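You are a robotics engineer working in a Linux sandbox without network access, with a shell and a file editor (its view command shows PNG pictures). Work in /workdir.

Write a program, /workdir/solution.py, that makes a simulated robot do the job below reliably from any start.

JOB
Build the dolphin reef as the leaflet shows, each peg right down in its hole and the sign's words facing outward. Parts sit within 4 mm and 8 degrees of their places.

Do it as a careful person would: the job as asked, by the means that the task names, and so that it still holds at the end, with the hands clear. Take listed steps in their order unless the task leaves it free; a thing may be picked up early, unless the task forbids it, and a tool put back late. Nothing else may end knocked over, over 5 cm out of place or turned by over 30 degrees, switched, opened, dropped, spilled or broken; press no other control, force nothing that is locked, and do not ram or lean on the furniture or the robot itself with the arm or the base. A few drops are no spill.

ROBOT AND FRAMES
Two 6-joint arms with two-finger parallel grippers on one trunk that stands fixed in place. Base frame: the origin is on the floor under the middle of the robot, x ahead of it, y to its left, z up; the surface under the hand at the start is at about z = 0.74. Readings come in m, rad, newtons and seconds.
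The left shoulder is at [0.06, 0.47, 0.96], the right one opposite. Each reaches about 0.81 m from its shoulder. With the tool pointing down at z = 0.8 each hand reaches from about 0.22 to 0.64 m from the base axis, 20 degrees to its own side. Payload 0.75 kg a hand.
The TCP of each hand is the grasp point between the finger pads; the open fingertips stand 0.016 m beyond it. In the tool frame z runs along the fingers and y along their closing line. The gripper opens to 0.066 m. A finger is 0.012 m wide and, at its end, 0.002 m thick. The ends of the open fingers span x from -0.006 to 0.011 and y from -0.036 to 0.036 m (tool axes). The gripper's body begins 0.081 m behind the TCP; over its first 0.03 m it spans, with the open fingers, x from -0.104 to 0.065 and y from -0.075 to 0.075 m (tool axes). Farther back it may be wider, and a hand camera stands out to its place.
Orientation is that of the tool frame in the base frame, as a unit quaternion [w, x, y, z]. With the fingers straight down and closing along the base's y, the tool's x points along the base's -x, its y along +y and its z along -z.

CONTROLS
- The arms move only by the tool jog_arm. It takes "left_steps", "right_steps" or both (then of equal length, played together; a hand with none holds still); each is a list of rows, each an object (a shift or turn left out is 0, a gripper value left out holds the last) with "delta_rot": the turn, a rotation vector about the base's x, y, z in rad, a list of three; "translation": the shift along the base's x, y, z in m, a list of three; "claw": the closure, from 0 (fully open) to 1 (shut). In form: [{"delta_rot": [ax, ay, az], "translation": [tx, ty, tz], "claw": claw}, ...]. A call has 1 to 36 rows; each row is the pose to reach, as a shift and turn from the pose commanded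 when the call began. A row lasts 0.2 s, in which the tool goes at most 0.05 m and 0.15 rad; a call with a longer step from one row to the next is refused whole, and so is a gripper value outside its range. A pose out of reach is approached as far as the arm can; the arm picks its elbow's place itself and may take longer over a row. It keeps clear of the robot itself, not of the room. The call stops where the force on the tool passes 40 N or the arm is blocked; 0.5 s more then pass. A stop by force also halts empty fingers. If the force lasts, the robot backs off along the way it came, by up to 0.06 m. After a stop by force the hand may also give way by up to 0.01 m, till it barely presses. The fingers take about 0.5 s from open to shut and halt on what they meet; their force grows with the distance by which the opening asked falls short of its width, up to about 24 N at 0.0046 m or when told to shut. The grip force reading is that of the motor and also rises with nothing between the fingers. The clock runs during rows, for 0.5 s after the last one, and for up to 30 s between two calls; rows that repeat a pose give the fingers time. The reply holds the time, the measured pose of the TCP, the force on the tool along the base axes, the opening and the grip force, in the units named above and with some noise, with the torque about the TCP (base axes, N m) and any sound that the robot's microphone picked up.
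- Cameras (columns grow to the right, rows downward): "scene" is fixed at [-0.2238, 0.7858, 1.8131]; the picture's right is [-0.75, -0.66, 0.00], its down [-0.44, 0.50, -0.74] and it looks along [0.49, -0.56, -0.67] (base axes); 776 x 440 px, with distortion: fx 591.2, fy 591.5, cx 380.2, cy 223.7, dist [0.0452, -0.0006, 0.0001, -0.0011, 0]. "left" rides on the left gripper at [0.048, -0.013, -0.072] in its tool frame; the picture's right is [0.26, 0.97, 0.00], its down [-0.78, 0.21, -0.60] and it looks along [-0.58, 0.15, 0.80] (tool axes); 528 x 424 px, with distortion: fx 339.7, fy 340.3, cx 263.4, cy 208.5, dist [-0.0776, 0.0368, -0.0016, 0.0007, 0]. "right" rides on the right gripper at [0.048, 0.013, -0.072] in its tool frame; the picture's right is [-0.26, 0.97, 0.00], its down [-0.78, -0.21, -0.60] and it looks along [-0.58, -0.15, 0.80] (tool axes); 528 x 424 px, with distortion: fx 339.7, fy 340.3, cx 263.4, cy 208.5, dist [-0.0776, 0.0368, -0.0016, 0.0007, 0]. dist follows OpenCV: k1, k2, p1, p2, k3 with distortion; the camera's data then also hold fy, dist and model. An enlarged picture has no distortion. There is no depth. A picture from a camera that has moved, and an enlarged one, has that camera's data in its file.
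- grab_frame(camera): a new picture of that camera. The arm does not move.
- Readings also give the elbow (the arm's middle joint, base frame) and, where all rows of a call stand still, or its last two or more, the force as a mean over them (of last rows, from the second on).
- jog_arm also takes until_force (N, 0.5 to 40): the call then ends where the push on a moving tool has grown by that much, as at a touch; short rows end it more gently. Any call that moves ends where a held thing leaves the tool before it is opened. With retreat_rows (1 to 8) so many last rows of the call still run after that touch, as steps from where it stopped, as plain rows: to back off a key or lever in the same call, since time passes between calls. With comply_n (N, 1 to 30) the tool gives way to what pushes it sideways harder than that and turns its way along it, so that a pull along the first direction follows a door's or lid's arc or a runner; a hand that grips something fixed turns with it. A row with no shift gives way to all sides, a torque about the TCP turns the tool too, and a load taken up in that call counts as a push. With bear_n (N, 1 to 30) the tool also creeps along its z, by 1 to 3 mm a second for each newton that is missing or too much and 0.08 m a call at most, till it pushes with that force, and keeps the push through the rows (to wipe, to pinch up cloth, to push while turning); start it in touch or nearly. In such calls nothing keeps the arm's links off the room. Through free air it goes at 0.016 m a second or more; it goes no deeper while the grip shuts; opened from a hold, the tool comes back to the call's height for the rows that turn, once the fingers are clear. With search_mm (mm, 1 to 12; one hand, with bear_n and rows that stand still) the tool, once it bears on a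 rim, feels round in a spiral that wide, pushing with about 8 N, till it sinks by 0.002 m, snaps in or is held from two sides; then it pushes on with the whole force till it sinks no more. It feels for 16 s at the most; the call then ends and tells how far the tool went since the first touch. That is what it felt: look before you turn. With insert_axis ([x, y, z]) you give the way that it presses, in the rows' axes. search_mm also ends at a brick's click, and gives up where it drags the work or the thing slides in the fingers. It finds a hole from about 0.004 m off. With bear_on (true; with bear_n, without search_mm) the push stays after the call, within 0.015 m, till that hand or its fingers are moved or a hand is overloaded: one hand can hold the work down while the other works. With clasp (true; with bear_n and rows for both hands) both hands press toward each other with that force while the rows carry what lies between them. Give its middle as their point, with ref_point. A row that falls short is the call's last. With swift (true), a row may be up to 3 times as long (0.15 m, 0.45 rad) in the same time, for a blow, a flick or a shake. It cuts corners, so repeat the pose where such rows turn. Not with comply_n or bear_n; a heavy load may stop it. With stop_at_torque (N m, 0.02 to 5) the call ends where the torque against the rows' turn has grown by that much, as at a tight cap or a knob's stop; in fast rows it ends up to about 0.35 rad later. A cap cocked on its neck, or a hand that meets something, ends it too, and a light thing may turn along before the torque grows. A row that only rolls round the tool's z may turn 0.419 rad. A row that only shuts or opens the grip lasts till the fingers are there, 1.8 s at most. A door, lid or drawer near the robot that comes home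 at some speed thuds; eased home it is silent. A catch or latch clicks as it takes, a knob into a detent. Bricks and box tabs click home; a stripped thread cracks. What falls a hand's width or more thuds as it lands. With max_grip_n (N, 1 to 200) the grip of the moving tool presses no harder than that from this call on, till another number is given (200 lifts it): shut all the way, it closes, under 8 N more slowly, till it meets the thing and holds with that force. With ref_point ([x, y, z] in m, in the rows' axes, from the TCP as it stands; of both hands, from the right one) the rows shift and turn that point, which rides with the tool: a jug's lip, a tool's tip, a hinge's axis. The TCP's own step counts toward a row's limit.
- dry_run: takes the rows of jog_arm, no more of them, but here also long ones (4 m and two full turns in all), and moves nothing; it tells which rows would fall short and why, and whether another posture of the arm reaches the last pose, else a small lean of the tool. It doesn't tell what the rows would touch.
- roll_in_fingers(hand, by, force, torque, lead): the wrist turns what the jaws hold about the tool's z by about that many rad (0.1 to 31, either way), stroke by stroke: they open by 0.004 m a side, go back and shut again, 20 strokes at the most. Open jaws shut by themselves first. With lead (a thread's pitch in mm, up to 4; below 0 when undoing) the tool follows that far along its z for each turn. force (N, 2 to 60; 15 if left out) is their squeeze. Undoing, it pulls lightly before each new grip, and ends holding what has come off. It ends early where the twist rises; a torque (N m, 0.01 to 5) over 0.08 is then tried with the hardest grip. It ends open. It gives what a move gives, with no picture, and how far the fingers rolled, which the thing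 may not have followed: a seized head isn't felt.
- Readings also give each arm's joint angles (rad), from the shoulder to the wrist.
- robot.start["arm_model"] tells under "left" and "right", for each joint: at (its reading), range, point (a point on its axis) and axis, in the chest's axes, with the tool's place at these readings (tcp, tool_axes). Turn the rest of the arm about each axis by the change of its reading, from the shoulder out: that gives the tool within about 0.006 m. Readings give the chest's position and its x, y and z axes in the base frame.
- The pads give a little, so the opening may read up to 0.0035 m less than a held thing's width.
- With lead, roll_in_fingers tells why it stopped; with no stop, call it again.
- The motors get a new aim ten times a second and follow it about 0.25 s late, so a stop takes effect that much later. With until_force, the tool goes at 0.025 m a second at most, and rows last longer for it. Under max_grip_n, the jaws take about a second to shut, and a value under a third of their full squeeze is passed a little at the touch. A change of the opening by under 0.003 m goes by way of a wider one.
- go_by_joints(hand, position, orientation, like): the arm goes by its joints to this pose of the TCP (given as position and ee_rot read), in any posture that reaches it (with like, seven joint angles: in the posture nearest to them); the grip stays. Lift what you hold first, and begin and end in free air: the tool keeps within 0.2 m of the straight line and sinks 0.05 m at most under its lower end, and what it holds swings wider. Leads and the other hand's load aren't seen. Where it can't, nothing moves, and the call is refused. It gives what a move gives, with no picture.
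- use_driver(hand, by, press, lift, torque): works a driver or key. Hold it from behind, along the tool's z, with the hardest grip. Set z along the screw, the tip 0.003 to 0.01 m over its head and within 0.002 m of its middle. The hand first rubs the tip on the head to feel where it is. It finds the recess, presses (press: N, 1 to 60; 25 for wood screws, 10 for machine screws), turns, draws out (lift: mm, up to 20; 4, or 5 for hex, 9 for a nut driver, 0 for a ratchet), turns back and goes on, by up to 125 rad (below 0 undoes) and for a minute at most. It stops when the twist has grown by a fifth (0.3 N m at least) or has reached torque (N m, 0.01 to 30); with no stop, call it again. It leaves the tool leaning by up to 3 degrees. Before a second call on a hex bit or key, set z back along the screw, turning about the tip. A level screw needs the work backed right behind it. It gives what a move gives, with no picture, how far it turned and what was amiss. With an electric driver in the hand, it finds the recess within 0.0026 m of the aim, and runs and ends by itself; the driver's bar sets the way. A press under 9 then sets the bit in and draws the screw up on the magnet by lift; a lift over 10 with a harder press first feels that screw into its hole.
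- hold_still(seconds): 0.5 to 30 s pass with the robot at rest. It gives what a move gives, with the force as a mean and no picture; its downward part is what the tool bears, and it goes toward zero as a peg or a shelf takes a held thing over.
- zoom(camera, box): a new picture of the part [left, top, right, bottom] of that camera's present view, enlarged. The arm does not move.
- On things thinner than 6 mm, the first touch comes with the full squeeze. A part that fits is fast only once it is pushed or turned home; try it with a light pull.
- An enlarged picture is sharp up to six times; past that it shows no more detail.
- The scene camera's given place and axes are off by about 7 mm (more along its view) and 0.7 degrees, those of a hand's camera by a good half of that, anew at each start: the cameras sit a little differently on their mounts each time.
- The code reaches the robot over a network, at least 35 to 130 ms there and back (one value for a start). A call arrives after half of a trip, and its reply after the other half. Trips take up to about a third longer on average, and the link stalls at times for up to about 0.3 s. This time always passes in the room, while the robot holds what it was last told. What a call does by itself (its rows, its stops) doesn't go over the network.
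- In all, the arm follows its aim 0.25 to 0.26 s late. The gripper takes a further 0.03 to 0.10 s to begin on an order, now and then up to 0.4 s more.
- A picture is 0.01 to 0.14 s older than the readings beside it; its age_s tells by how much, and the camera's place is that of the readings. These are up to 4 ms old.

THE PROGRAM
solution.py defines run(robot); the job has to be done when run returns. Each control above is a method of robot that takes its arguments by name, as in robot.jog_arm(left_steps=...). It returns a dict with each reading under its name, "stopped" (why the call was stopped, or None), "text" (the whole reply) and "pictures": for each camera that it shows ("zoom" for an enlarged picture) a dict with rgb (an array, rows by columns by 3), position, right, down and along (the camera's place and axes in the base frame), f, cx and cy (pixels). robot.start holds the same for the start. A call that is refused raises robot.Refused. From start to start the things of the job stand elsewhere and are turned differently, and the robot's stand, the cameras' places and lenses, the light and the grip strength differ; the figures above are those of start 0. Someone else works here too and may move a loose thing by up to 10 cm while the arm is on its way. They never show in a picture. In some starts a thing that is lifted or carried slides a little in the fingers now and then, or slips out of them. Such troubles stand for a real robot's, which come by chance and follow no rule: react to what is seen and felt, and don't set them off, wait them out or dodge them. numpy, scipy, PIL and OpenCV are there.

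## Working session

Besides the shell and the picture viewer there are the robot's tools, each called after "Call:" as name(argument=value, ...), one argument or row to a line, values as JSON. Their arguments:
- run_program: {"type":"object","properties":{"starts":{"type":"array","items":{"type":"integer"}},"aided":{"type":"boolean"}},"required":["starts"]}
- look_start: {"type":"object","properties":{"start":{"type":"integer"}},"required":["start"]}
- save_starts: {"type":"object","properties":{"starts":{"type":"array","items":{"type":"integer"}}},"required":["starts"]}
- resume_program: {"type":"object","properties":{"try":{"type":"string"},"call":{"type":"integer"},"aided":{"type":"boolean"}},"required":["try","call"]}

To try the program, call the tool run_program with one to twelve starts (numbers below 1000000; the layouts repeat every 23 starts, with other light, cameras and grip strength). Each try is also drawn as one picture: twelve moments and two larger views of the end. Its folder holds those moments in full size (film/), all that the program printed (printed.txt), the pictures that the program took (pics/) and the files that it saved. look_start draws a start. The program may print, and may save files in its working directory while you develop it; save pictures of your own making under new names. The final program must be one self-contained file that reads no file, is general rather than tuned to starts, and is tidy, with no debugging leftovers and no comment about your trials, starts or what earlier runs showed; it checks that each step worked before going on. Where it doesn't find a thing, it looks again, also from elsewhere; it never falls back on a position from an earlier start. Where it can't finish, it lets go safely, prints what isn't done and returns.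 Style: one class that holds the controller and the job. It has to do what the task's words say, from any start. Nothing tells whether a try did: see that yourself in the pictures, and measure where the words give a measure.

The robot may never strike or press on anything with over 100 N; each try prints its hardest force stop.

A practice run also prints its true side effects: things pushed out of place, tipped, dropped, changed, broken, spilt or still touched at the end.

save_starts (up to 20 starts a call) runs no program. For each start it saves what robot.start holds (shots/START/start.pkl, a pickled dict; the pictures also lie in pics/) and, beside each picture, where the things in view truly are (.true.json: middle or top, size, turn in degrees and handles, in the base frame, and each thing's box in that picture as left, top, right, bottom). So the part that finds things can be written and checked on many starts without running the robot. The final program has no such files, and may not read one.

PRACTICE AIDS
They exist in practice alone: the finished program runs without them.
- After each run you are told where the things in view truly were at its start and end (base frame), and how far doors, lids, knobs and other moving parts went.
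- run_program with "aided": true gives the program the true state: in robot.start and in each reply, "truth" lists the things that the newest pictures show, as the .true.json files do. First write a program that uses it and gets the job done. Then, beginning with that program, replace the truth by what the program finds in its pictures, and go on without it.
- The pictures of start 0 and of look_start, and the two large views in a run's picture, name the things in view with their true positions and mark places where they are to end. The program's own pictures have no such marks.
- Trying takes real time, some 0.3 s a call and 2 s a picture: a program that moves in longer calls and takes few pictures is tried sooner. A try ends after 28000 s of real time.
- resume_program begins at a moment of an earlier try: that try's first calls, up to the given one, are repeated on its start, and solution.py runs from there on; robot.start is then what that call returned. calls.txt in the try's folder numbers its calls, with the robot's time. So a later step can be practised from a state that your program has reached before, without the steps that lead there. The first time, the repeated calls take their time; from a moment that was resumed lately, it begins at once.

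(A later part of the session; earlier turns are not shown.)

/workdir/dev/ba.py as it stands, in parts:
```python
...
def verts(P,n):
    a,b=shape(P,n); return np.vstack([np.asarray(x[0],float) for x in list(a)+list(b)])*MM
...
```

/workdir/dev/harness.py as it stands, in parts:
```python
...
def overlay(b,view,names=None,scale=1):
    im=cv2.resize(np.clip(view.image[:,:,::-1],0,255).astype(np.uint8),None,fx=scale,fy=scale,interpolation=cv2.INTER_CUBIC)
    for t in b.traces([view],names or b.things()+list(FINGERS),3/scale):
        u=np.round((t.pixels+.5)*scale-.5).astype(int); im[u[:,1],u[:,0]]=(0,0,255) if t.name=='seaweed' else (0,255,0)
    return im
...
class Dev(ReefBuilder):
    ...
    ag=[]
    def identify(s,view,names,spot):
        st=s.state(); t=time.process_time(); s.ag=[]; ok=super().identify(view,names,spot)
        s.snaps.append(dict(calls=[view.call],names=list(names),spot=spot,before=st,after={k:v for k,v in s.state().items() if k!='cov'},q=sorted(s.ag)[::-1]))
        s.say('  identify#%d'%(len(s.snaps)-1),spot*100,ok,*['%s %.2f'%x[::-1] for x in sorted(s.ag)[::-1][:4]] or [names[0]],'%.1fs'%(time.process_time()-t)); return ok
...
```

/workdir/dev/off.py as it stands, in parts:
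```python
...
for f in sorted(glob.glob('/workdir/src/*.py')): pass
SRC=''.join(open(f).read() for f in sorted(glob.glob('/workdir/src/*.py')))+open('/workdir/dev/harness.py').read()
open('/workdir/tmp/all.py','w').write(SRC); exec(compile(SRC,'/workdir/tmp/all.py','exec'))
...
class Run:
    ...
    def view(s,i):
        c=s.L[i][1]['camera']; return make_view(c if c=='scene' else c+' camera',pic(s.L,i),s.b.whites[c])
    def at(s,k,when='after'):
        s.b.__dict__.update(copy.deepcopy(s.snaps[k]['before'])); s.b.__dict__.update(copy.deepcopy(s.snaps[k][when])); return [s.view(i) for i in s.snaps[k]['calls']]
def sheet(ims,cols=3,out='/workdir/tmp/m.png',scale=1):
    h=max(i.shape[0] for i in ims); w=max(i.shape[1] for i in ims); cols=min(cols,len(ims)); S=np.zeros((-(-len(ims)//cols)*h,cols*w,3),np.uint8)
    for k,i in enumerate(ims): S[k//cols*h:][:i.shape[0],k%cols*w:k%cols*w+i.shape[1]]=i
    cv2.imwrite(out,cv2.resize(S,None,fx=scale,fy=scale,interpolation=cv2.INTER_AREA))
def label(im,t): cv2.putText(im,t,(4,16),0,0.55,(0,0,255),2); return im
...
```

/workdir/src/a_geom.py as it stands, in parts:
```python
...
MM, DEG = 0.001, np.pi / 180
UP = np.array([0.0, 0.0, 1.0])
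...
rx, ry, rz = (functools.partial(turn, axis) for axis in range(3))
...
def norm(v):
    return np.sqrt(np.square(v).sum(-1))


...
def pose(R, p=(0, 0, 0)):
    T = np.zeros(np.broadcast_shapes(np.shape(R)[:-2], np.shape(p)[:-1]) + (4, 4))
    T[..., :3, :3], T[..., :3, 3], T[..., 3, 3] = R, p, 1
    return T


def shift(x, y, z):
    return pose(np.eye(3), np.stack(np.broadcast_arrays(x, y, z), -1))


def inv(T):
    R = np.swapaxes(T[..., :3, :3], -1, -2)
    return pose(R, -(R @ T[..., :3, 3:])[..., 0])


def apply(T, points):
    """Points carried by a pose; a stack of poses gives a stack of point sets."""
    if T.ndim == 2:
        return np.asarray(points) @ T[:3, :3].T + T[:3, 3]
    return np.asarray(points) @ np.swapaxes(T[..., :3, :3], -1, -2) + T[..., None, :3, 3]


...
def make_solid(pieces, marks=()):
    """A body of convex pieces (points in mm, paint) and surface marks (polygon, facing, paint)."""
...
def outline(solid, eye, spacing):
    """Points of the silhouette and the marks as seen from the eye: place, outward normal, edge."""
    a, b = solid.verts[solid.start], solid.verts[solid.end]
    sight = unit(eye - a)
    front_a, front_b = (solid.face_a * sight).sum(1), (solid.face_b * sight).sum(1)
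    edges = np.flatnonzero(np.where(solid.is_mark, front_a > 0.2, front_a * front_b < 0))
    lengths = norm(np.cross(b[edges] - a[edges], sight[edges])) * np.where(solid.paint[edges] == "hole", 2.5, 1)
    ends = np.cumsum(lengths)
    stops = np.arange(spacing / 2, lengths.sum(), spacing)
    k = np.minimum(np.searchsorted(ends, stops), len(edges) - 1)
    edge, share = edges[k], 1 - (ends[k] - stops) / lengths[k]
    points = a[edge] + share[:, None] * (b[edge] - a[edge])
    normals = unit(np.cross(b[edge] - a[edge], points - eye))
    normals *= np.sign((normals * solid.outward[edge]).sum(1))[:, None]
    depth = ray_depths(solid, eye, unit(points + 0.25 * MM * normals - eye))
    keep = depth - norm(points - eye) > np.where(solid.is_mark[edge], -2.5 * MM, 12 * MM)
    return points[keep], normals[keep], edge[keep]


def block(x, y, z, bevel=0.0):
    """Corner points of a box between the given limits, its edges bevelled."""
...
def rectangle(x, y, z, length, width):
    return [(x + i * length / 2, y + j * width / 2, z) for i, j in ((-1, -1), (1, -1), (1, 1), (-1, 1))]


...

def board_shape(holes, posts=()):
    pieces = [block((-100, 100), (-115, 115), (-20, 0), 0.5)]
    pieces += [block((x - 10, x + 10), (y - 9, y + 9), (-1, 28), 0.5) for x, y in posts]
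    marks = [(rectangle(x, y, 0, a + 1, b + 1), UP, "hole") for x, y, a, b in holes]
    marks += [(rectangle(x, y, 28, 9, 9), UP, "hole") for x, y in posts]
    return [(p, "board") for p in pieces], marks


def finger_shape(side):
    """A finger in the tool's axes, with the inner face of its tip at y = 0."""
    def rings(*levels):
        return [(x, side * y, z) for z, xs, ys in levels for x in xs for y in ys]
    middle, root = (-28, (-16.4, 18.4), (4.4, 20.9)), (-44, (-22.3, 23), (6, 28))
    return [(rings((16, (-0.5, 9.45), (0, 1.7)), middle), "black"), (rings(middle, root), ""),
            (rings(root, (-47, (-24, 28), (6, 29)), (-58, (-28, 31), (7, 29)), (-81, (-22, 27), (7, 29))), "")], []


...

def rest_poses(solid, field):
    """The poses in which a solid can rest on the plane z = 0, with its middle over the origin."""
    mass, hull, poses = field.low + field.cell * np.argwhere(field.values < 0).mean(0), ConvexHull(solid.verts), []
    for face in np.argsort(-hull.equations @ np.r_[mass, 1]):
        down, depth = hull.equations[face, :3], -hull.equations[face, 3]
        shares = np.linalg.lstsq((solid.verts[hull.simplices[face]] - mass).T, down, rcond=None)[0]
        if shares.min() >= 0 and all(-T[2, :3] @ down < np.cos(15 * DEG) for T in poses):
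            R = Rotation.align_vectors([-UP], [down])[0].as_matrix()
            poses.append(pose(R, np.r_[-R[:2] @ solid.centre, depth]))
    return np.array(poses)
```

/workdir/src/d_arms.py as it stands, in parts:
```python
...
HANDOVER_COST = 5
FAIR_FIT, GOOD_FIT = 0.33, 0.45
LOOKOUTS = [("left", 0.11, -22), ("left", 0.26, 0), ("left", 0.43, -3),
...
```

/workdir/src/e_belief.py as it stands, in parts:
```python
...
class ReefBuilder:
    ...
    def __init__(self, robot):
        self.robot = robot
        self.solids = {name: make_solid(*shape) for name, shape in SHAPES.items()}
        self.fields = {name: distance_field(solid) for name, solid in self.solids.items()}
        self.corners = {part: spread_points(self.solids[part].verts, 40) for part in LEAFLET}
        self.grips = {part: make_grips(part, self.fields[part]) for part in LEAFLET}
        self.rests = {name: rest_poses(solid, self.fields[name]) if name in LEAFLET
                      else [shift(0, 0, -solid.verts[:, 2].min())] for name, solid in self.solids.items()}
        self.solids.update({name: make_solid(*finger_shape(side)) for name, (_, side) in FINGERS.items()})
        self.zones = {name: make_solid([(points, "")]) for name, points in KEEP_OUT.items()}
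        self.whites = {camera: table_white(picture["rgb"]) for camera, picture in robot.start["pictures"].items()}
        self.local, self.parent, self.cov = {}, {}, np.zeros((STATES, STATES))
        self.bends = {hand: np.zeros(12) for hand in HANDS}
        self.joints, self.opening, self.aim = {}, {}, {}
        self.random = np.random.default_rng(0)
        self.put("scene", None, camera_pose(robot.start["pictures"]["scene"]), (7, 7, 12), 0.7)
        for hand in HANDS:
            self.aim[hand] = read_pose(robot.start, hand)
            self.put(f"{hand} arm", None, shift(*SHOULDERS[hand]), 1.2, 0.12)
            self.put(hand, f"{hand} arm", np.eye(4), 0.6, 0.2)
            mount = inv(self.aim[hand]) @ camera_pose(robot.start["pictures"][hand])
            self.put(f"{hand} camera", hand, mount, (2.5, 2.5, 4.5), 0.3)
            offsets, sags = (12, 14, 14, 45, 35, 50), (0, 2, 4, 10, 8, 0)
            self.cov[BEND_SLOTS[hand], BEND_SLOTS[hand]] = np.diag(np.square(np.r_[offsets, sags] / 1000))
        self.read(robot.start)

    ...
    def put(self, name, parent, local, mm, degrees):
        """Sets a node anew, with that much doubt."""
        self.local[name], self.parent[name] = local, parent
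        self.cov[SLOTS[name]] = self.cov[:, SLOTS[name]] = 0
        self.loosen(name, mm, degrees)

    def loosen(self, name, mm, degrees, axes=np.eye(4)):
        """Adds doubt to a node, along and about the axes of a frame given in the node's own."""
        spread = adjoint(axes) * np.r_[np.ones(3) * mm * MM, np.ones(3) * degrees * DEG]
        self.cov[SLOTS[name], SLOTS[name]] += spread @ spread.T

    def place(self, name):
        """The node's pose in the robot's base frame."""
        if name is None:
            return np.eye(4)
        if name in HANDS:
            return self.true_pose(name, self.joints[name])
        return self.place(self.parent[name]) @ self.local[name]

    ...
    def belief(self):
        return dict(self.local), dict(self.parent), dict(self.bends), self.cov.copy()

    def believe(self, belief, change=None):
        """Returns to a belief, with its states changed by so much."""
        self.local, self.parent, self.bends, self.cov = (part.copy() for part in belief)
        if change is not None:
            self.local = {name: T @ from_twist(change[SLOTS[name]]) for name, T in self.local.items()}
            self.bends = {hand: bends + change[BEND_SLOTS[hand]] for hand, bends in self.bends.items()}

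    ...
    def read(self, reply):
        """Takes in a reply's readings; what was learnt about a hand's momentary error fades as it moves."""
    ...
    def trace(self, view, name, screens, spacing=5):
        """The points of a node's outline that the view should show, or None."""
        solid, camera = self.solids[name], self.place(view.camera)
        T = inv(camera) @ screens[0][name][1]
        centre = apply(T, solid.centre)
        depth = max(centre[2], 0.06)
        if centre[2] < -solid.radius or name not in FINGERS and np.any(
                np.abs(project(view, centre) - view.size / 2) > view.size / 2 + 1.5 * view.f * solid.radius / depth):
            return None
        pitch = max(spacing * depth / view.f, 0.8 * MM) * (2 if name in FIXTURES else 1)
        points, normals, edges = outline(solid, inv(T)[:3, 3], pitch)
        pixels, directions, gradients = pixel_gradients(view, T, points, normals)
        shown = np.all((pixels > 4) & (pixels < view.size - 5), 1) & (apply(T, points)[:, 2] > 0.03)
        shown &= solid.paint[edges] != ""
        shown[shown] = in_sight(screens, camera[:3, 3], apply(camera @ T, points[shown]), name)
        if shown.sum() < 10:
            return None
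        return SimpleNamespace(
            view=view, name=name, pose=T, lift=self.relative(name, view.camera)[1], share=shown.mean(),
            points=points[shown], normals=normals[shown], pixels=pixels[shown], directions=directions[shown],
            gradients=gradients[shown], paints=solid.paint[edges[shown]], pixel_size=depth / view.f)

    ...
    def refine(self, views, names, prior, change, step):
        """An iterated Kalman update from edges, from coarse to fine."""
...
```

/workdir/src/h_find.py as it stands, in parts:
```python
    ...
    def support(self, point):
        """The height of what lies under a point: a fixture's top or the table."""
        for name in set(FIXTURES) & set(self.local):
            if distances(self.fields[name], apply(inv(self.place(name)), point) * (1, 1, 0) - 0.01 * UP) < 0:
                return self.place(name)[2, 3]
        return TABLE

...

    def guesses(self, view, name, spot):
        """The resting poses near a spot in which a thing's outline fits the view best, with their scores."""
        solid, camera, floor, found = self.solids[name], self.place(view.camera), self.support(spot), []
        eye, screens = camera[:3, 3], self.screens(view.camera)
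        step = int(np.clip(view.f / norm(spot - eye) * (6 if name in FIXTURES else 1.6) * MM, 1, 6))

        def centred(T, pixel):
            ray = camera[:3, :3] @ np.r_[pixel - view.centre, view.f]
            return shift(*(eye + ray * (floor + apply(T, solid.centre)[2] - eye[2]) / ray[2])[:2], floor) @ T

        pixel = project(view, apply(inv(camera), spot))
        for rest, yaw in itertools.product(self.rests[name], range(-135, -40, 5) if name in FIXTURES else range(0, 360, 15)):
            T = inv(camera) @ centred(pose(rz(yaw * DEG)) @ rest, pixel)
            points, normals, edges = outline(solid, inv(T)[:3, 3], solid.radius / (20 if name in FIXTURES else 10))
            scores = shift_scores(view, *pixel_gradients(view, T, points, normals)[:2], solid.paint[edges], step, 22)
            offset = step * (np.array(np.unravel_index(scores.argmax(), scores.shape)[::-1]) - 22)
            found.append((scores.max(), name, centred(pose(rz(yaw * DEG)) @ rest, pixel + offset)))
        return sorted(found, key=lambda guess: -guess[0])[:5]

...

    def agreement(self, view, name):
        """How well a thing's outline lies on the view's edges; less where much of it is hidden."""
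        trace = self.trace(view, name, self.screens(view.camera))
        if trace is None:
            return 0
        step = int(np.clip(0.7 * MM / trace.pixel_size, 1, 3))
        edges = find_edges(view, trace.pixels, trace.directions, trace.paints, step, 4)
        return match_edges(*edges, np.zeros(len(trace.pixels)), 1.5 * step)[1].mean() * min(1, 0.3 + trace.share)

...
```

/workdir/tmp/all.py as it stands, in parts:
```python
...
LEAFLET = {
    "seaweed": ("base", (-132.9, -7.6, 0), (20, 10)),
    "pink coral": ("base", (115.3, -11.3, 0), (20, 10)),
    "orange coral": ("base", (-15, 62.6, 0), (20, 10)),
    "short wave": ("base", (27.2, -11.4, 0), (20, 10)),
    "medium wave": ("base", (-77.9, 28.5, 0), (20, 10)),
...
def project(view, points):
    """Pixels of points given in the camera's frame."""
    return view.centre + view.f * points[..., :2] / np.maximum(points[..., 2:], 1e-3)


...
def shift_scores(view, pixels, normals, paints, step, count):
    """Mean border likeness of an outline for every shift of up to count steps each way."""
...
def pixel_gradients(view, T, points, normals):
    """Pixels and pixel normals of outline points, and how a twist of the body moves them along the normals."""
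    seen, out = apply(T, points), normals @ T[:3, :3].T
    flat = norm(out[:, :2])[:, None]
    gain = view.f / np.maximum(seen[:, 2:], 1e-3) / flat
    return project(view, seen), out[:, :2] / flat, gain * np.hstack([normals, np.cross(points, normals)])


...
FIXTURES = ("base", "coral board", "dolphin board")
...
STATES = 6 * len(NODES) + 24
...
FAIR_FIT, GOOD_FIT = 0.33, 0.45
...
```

View /workdir/tmp/m2.png

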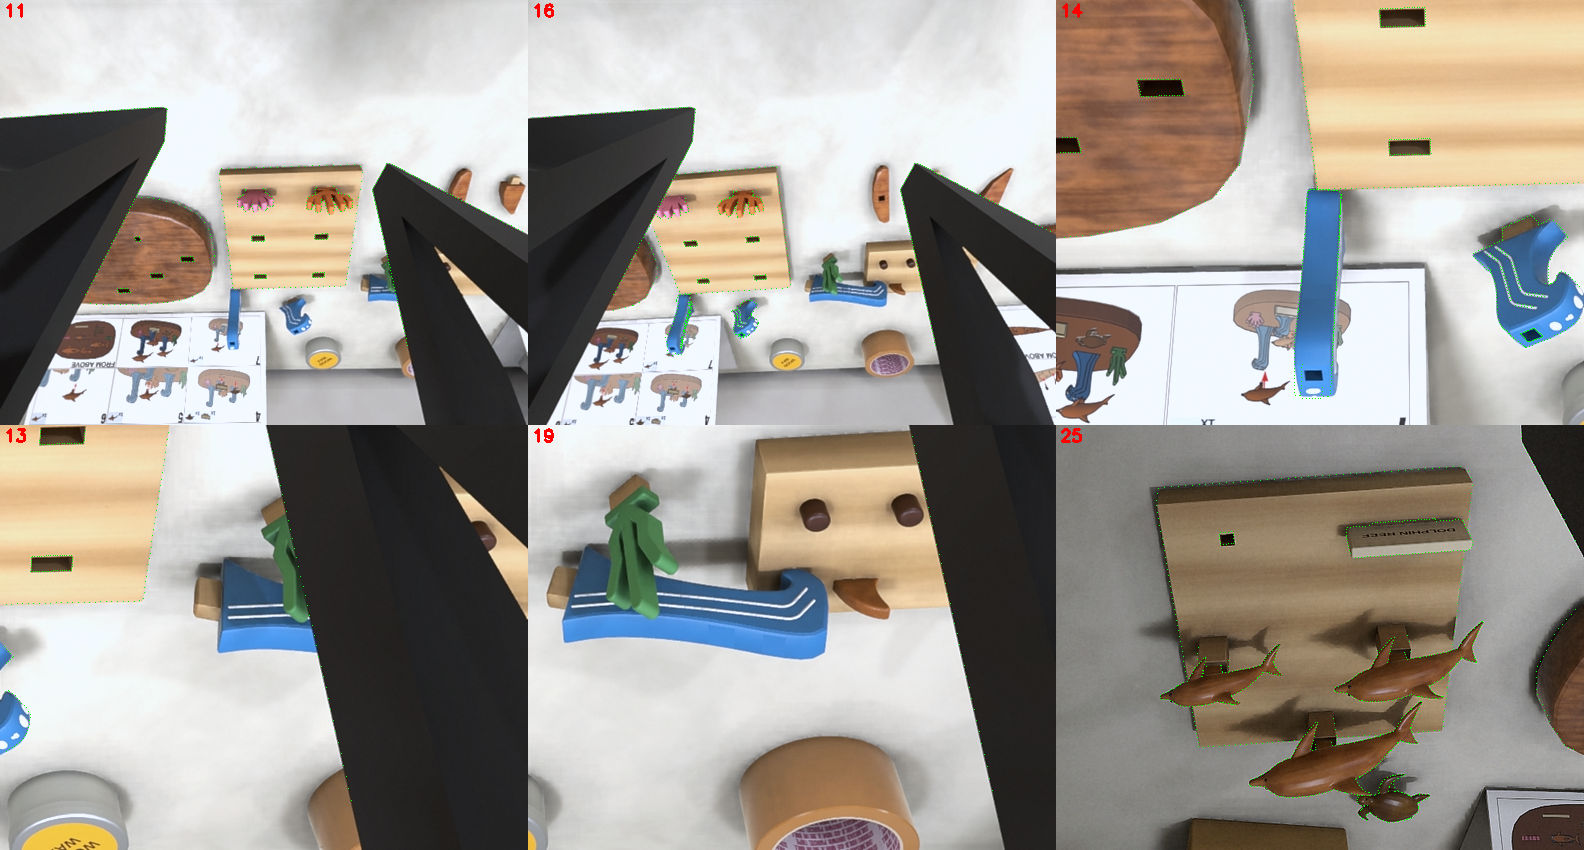

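View /workdir/tmp/m.png

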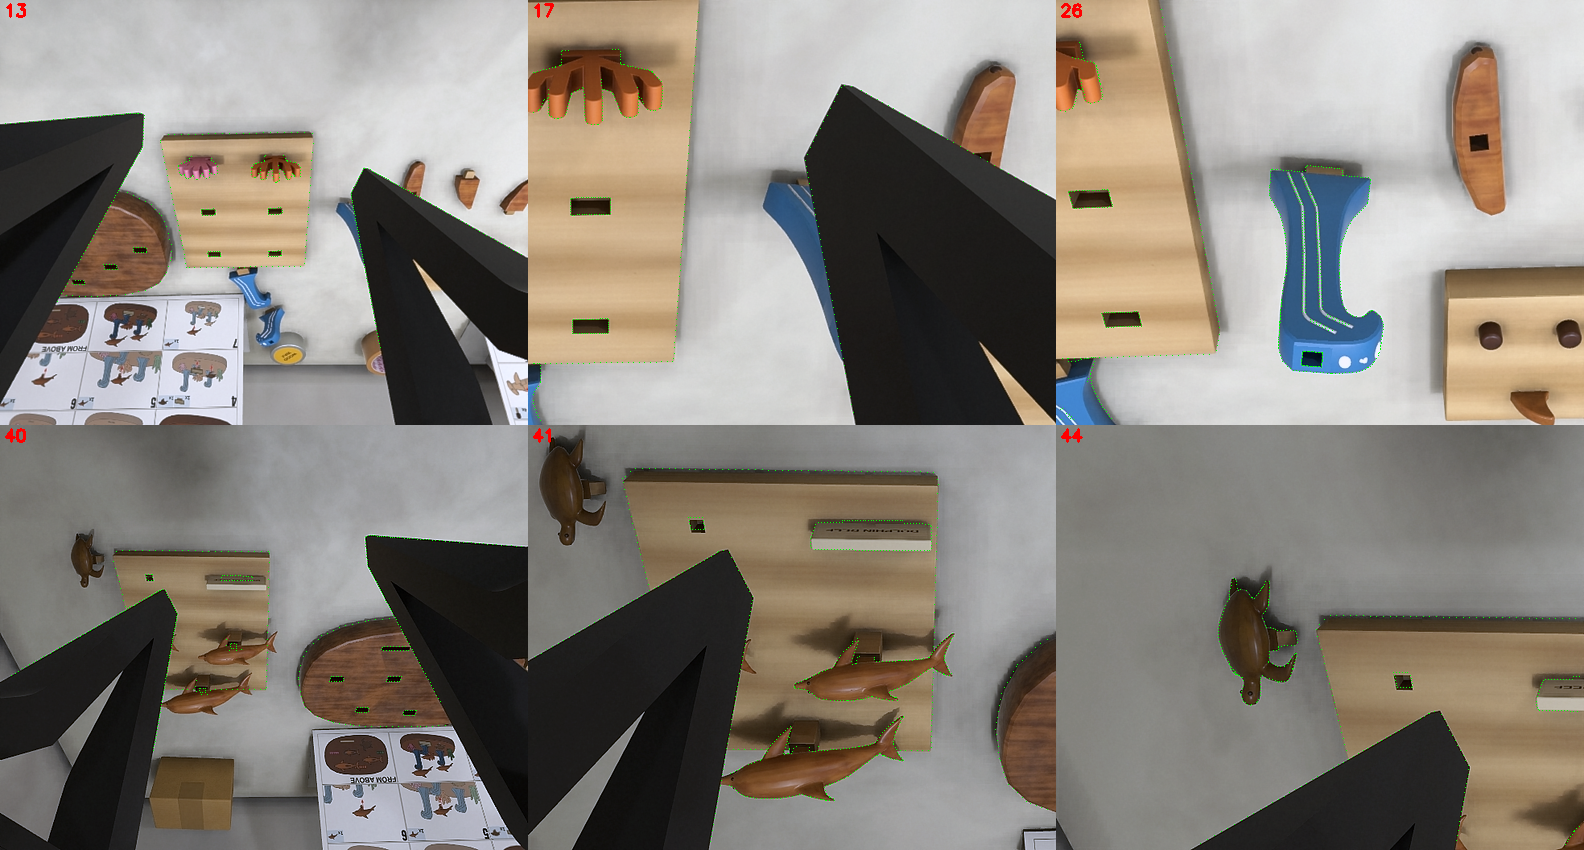

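```bash
cd /workdir && python3 - <<'E'
p='src/a_geom.py'; s=open(p).read()
old=s[s.index("def board_shape"):s.index("def finger_shape")]
new='''def board_shape(holes, posts=()):
    pieces = [(block((-100, 100), (-115, 115), (-20, 0), 0.5), "board")]
    pieces += [(block((x - 10, x + 10), (y - 9, y + 9), (-1, 28), 0.5), "") for x, y in posts]
    return pieces, [(rectangle(x, y, 0, a + 1, b + 1), UP, "hole") for x, y, a, b in holes]


'''
s=s.replace(old,new)
old=s[s.index("def rest_poses"):]
new='''def rest_turns(solid, field):
    """The orientations in which a solid can rest on a level surface."""
    mass, hull, turns = field.low + field.cell * np.argwhere(field.values < 0).mean(0), ConvexHull(solid.verts), []
    for face in np.argsort(-hull.equations @ np.r_[mass, 1]):
        down = hull.equations[face, :3]
        shares = np.linalg.lstsq((solid.verts[hull.simplices[face]] - mass).T, down, rcond=None)[0]
        if shares.min() >= 0 and all(-R[2] @ down < np.cos(15 * DEG) for R in turns):
            turns.append(Rotation.align_vectors([-UP], [down])[0].as_matrix())
    return turns


def resting(solid, R, spot):
    """The pose in which a solid, turned so, has its middle over a spot and its lowest point level with it."""
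    return pose(R, spot - np.r_[R[:2] @ solid.centre, (solid.verts @ R[2]).min()])
'''
s=s.replace(old,new); open(p,'w').write(s)
p='src/e_belief.py'; s=open(p).read()
old=s[s.index("        self.rests = "):s.index("        self.solids.update({name: make_solid(*finger")]
s=s.replace(old,"        self.rests = {part: rest_turns(self.solids[part], self.fields[part]) for part in LEAFLET}\n"); open(p,'w').write(s)
p='src/h_find.py'; s=open(p).read()
old=s[s.index("    def guesses"):s.index("    def agreement")]
new='''    def guesses(self, view, name, spot, turns):
        """The few best poses near a spot, of those turned so, as (score, name, pose)."""
        solid, camera, floor, found = self.solids[name], self.place(view.camera), self.support(spot), []
        eye, pixel = camera[:3, 3], project(view, apply(inv(camera), spot))
        step = int(np.clip(view.f / norm(spot - eye) * (6 if name in FIXTURES else 1.6) * MM, 1, 6))

        def centred(R, pixel):
            T, ray = resting(solid, R, floor * UP), camera[:3, :3] @ np.r_[pixel - view.centre, view.f]
            return shift(*(eye + ray * (apply(T, solid.centre) - eye)[2] / ray[2])[:2], 0) @ T

        for R in turns:
            T = inv(camera) @ centred(R, pixel)
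            points, normals, edges = outline(solid, inv(T)[:3, 3], solid.radius / (20 if name in FIXTURES else 10))
            scores = shift_scores(view, *pixel_gradients(view, T, points, normals)[:2], solid.paint[edges], step, 26)
            offset = step * (np.array(np.unravel_index(scores.argmax(), scores.shape)[::-1]) - 26)
            found.append((scores.max(), name, centred(R, pixel + offset)))
        return sorted(found, key=lambda guess: -guess[0])[:5]

    def try_guess(self, view, name, T):
        """How well an unplaced thing agrees with the view once it is fitted from a guess, and the belief then."""
        prior, tilted = self.belief(), T[2, 2] < 0.9999
        self.put(name, None, T, 0.05, 0.05)
        self.loosen(name, (60, 60, 8 * tilted), (10 * tilted, 10 * tilted, 12), pose(T[:3, :3].T, self.solids[name].centre))
        self.refine([view], [name], self.belief(), np.zeros(STATES), 6)
        result = self.agreement(view, name) - 0.02 * tilted, self.belief()
        self.believe(prior)
        return result

    def identify(self, view, names, spot, least=GOOD_FIT):
        """Finds which of some unplaced things the view shows near a spot, if any, and how it lies or leans."""
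        guesses, best = [], (least, self.belief())
        for name in names:
            turns = rz(np.arange(-135, -40, 5) * DEG) if name in FIXTURES else [
                rz(yaw * DEG) @ R for R in self.rests[name] for yaw in range(0, 360, 15)]
            guesses += self.guesses(view, name, spot, turns)
        for scatter in (0.3, 0.15, 0):
            guesses = sorted(guesses, key=lambda guess: -guess[0])[:6]
            fits = [self.try_guess(view, name, T) for score, name, T in guesses if score > max(0.22, 0.8 * guesses[0][0])]
            best = max([best, *fits], key=lambda result: result[0])
            if best[0] > SURE_FIT or guesses[0][0] < 0.27 or names[0] in FIXTURES or not scatter:
                break
            guesses = [leaning for _, name, T in guesses[:4] for leaning in self.guesses(
                view, name, apply(T, self.solids[name].centre),
                Rotation.from_rotvec(self.random.normal(0, scatter, (40, 3))).as_matrix() @ T[:3, :3])[:2]]
        self.believe(best[1])
        return best[0] > least

'''
s=s.replace(old,new); open(p,'w').write(s)
p='src/a_geom.py'; s=open(p).read()
s=s.replace("edges = np.flatnonzero(np.where(solid.is_mark, front_a > 0.2, front_a * front_b < 0))",'edges = np.flatnonzero(np.where(solid.is_mark, front_a > 0.2, front_a * front_b < 0) & (solid.paint != ""))')
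open(p,'w').write(s)
p='src/e_belief.py'; s=open(p).read()
s=s.replace('''        shown &= solid.paint[edges] != ""\n''',''); open(p,'w').write(s)
p='dev/harness.py'; s=open(p).read()
s=s.replace("def identify(s,view,names,spot):","def identify(s,view,names,spot,*a):").replace("super().identify(view,names,spot)","super().identify(view,names,spot,*a)"); open(p,'w').write(s)
E
cat > dev/reid.py <<'E'
from off import *
R=Run(sys.argv[1]); b=R.b; ims=[]; ks=[int(a) for a in sys.argv[2:]] or [k for k,s in enumerate(R.snaps) if 'spot' in s]
g0,t0=b.guesses,b.try_guess
for k in ks:
    s=R.snaps[k]; v=R.at(k,'before')[0]; log=[]
    def g(*a): r=g0(*a); log.append('g%.2f'%r[0][0]); return r
    def t(*a): r=t0(*a); log.append('%.2f'%r[0]); return r
    b.guesses,b.try_guess=g,t; c=time.time(); ok=b.identify(v,s['names'],s['spot']); print(k,s['names'][0],ok,' '.join(log)[:230],'%.1fs'%(time.time()-c))
    if ok and s['names'][0] in LEAFLET or sys.argv[2:]: ims.append(label(overlay(b,v),str(k)))
sheet(ims)
E
./py dev/reid.py 013_start0 | cut -c1-250;  ./py dev/reid.py 013_start3 12 13 14 19 20 24
```

```text
Traceback (most recent call last):
  File "/workdir/dev/reid.py", line 8, in <module>
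    b.guesses,b.try_guess=g,t; c=time.time(); ok=b.identify(v,s['names'],s['spot']); print(k,s['names'][0],ok,' '.join(log)[:230],'%.1fs'%(time.time()-c))
                                                 ~~~~~~~~~~^^^^^^^^^^^^^^^^^^^^^^^^
  File "/workdir/tmp/all.py", line 1377, in identify
    if best[0] > SURE_FIT or guesses[0][0] < 0.27 or names[0] in FIXTURES or not scatter:
                 ^^^^^^^^
NameError: name 'SURE_FIT' is not defined
Traceback (most recent call last):
  File "/workdir/dev/reid.py", line 8, in <module>
    b.guesses,b.try_guess=g,t; c=time.time(); ok=b.identify(v,s['names'],s['spot']); print(k,s['names'][0],ok,' '.join(log)[:230],'%.1fs'%(time.time()-c))
                                                 ~~~~~~~~~~^^^^^^^^^^^^^^^^^^^^^^^^
  File "/workdir/tmp/all.py", line 1377, in identify
    if best[0] > SURE_FIT or guesses[0][0] < 0.27 or names[0] in FIXTURES or not scatter:
                 ^^^^^^^^
NameError: name 'SURE_FIT' is not defined
```

```bash
cd /workdir && sed -i 's/^FAIR_FIT, GOOD_FIT = 0.33, 0.45/FAIR_FIT, GOOD_FIT, SURE_FIT = 0.33, 0.45, 0.55/' src/d_arms.py && ./py dev/reid.py 013_start3 12 13 14 19 20 24; cp tmp/m.png tmp/m2.png; ./py dev/reid.py 013_start0 | cut -c1-200
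```

```text
12 short wave True g0.78 g0.40 g0.32 0.73 0.73 1.5s
13 medium wave False g0.29 g0.21 0.34 0.16 -0.01 0.05 0.23 g0.31 g0.32 g0.35 g0.29 0.30 0.26 0.08 0.28 0.07 0.28 g0.49 g0.44 g0.46 g0.31 0.23 0.01 0.20 0.11 -0.01 0.21 2.4s
14 medium wave True g0.41 g0.45 0.23 0.71 0.38 0.67 0.39 0.53 1.3s
19 tall wave True g0.44 0.04 0.28 0.13 0.11 -0.01 g0.60 g0.45 g0.41 g0.44 0.15 0.68 1.4s
20 tall wave True g0.40 0.06 0.28 0.07 0.03 0.15 g0.70 g0.50 g0.55 g0.46 0.69 0.67 1.3s
24 dolphin board True g0.57 0.52 0.51 0.52 0.52 0.3s
2 base True g0.74 0.71 0.70 0.68 0.2s
3 coral board True g0.53 g0.52 0.66 0.62 0.66 0.63 0.62 0.18 0.3s
4 dolphin board False g0.30 0.10 0.08 0.14 0.03 0.11 0.3s
5 dolphin board False g0.30 0.10 0.09 0.11 0.11 0.10 0.3s
6 dolphin board False g0.19 0.3s
8 turtle False g0.36 0.20 0.13 0.18 0.11 0.19 g0.40 g0.39 g0.38 g0.38 0.09 0.12 0.18 0.16 0.22 0.18 g0.41 g0.39 g0.41 g0.38 0.14 0.17 0.15 0.19 0.10 0.18 2.3s
9 turtle False g0.37 0.09 0.17 0.13 0.16 0.16 g0.36 g0.38 g0.37 g0.35 0.18 0.17 0.15 0.18 0.16 0.14 g0.38 g0.39 g0.37 g0.37 0.10 0.18 0.19 0.09 0.17 0.20 2.2s
10 turtle False g0.35 0.19 0.15 0.13 0.14 0.16 g0.38 g0.41 g0.38 g0.38 0.19 0.12 0.14 0.15 0.06 0.17 g0.45 g0.40 g0.40 g0.39 0.11 0.17 0.21 0.18 0.20 0.18 2.6s
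13 short wave True g0.70 g0.41 g0.34 0.73 1.3s
14 medium wave False g0.25 g0.24 0.20 0.32 0.20 0.01 0.02 0.13 1.2s
15 medium wave True g0.71 g0.44 0.80 0.80 1.0s
16 seaweed True g0.77 0.75 0.78 0.78 0.75 0.5s
17 turtle False g0.31 0.14 0.10 0.11 0.13 0.11 g0.32 g0.30 g0.33 g0.29 0.11 0.13 0.13 0.12 0.16 0.13 g0.34 g0.34 g0.35 g0.31 0.12 0.17 0.13 0.12 0.14 0.14 2.6s
18 turtle False g0.28 0.13 0.10 0.13 0.11 0.10 g0.33 g0.33 g0.36 g0.33 0.14 0.12 0.12 0.17 0.12 0.12 g0.33 g0.33 g0.30 g0.33 0.14 0.15 0.15 0.16 0.12 0.12 2.5s
19 turtle False g0.31 0.16 0.14 0.05 0.12 0.14 g0.34 g0.32 g0.33 g0.34 0.15 0.16 0.16 0.13 0.19 0.16 g0.34 g0.36 g0.35 g0.35 0.18 0.18 0.16 0.15 0.16 0.16 2.4s
22 dolphin board False g0.30 0.14 0.08 0.07 0.07 0.09 0.3s
23 dolphin board False g0.27 0.13 0.12 0.10 0.09 0.08 0.3s
24 tall wave True g0.63 0.19 g0.70 g0.50 g0.48 g0.47 0.79 0.20 1.1s
25 tall wave True g0.43 0.07 0.08 0.69 0.35 0.24 0.8s
26 turtle False g0.31 0.22 0.15 0.16 0.15 0.17 g0.34 g0.26 g0.35 g0.31 0.17 0.22 0.20 0.17 0.16 0.15 g0.34 g0.37 g0.36 g0.35 0.18 0.16 0.21 0.20 0.18 0.19 2.3s
27 turtle False g0.37 0.24 0.22 0.16 0.06 0.16 g0.39 g0.37 g0.41 g0.33 0.21 0.15 0.24 0.23 0.19 g0.43 g0.40 g0.45 g0.47 0.24 0.24 0.20 0.24 0.20 0.16 2.7s
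28 turtle False g0.29 0.09 0.07 0.14 0.09 0.14 g0.38 g0.35 g0.29 g0.29 0.20 0.09 0.07 0.09 g0.38 g0.31 g0.31 g0.31 0.20 0.21 0.16 0.10 0.09 0.10 2.7s
31 dolphin board True g0.58 0.50 0.49 0.50 0.2s
32 dolphin board True g0.49 0.49 0.50 0.49 0.50 0.50 0.3s
33 dolphin board True g0.49 0.50 0.50 0.50 0.50 0.49 0.3s
34 turtle False g0.39 0.11 0.11 0.10 0.08 0.10 g0.34 g0.31 g0.34 g0.32 0.12 0.13 0.10 0.12 0.08 0.11 g0.36 g0.35 g0.38 g0.34 0.13 0.14 0.14 0.13 0.10 0.10 2.7s
35 turtle False g0.35 0.21 0.15 0.22 0.14 0.14 g0.41 g0.35 g0.43 g0.43 0.10 0.16 0.17 0.18 0.20 0.17 g0.45 g0.40 g0.45 g0.44 0.17 0.17 0.17 0.18 0.19 0.18 2.1s
36 turtle False g0.33 0.12 0.10 0.13 0.07 0.15 g0.34 g0.34 g0.35 g0.32 0.13 0.10 0.14 0.13 0.12 0.11 g0.34 g0.34 g0.35 g0.36 0.11 0.13 0.09 0.13 0.13 0.15 2.3s
39 dolphin board True g0.48 0.49 0.49 0.49 0.49 0.3s
40 dolphin board True g0.46 0.49 0.49 0.48 0.49 0.49 0.3s
41 dolphin board True g0.32 0.49 0.49 0.49 0.49 0.3s
42 turtle False g0.36 0.15 0.16 0.16 0.13 0.11 g0.45 g0.34 g0.36 g0.34 0.15 0.15 0.12 g0.40 g0.42 g0.36 g0.36 0.17 0.16 0.15 0.14 0.16 0.16 2.1s
43 turtle False g0.35 0.12 0.10 0.10 0.08 0.09 g0.31 g0.31 g0.30 g0.34 0.08 0.11 0.12 0.10 0.12 0.12 g0.35 g0.32 g0.32 g0.30 0.09 0.11 0.12 0.11 0.10 0.13 2.4s
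44 turtle False g0.34 0.12 0.14 0.16 0.14 0.14 g0.36 g0.35 g0.36 g0.34 0.17 0.14 0.16 0.13 0.17 0.15 g0.37 g0.36 g0.36 g0.42 0.17 0.18 0.15 0.18 0.14 0.16 2.2s
47 dolphin board False g0.32 0.27 0.27 0.27 0.27 0.27 0.3s
48 dolphin board False g0.25 0.17 0.10 0.07 0.11 0.13 0.3s
49 dolphin board False g0.36 0.27 0.26 0.27 0.27 0.26 0.3s
50 turtle False g0.32 0.08 0.11 0.08 0.09 0.04 g0.34 g0.36 g0.36 g0.35 0.06 0.09 0.11 0.05 0.07 0.08 g0.36 g0.37 g0.35 g0.36 0.08 0.07 0.08 0.06 0.08 0.08 2.5s
51 turtle True g0.54 0.52 0.62 0.39 0.10 0.20 0.8s
```

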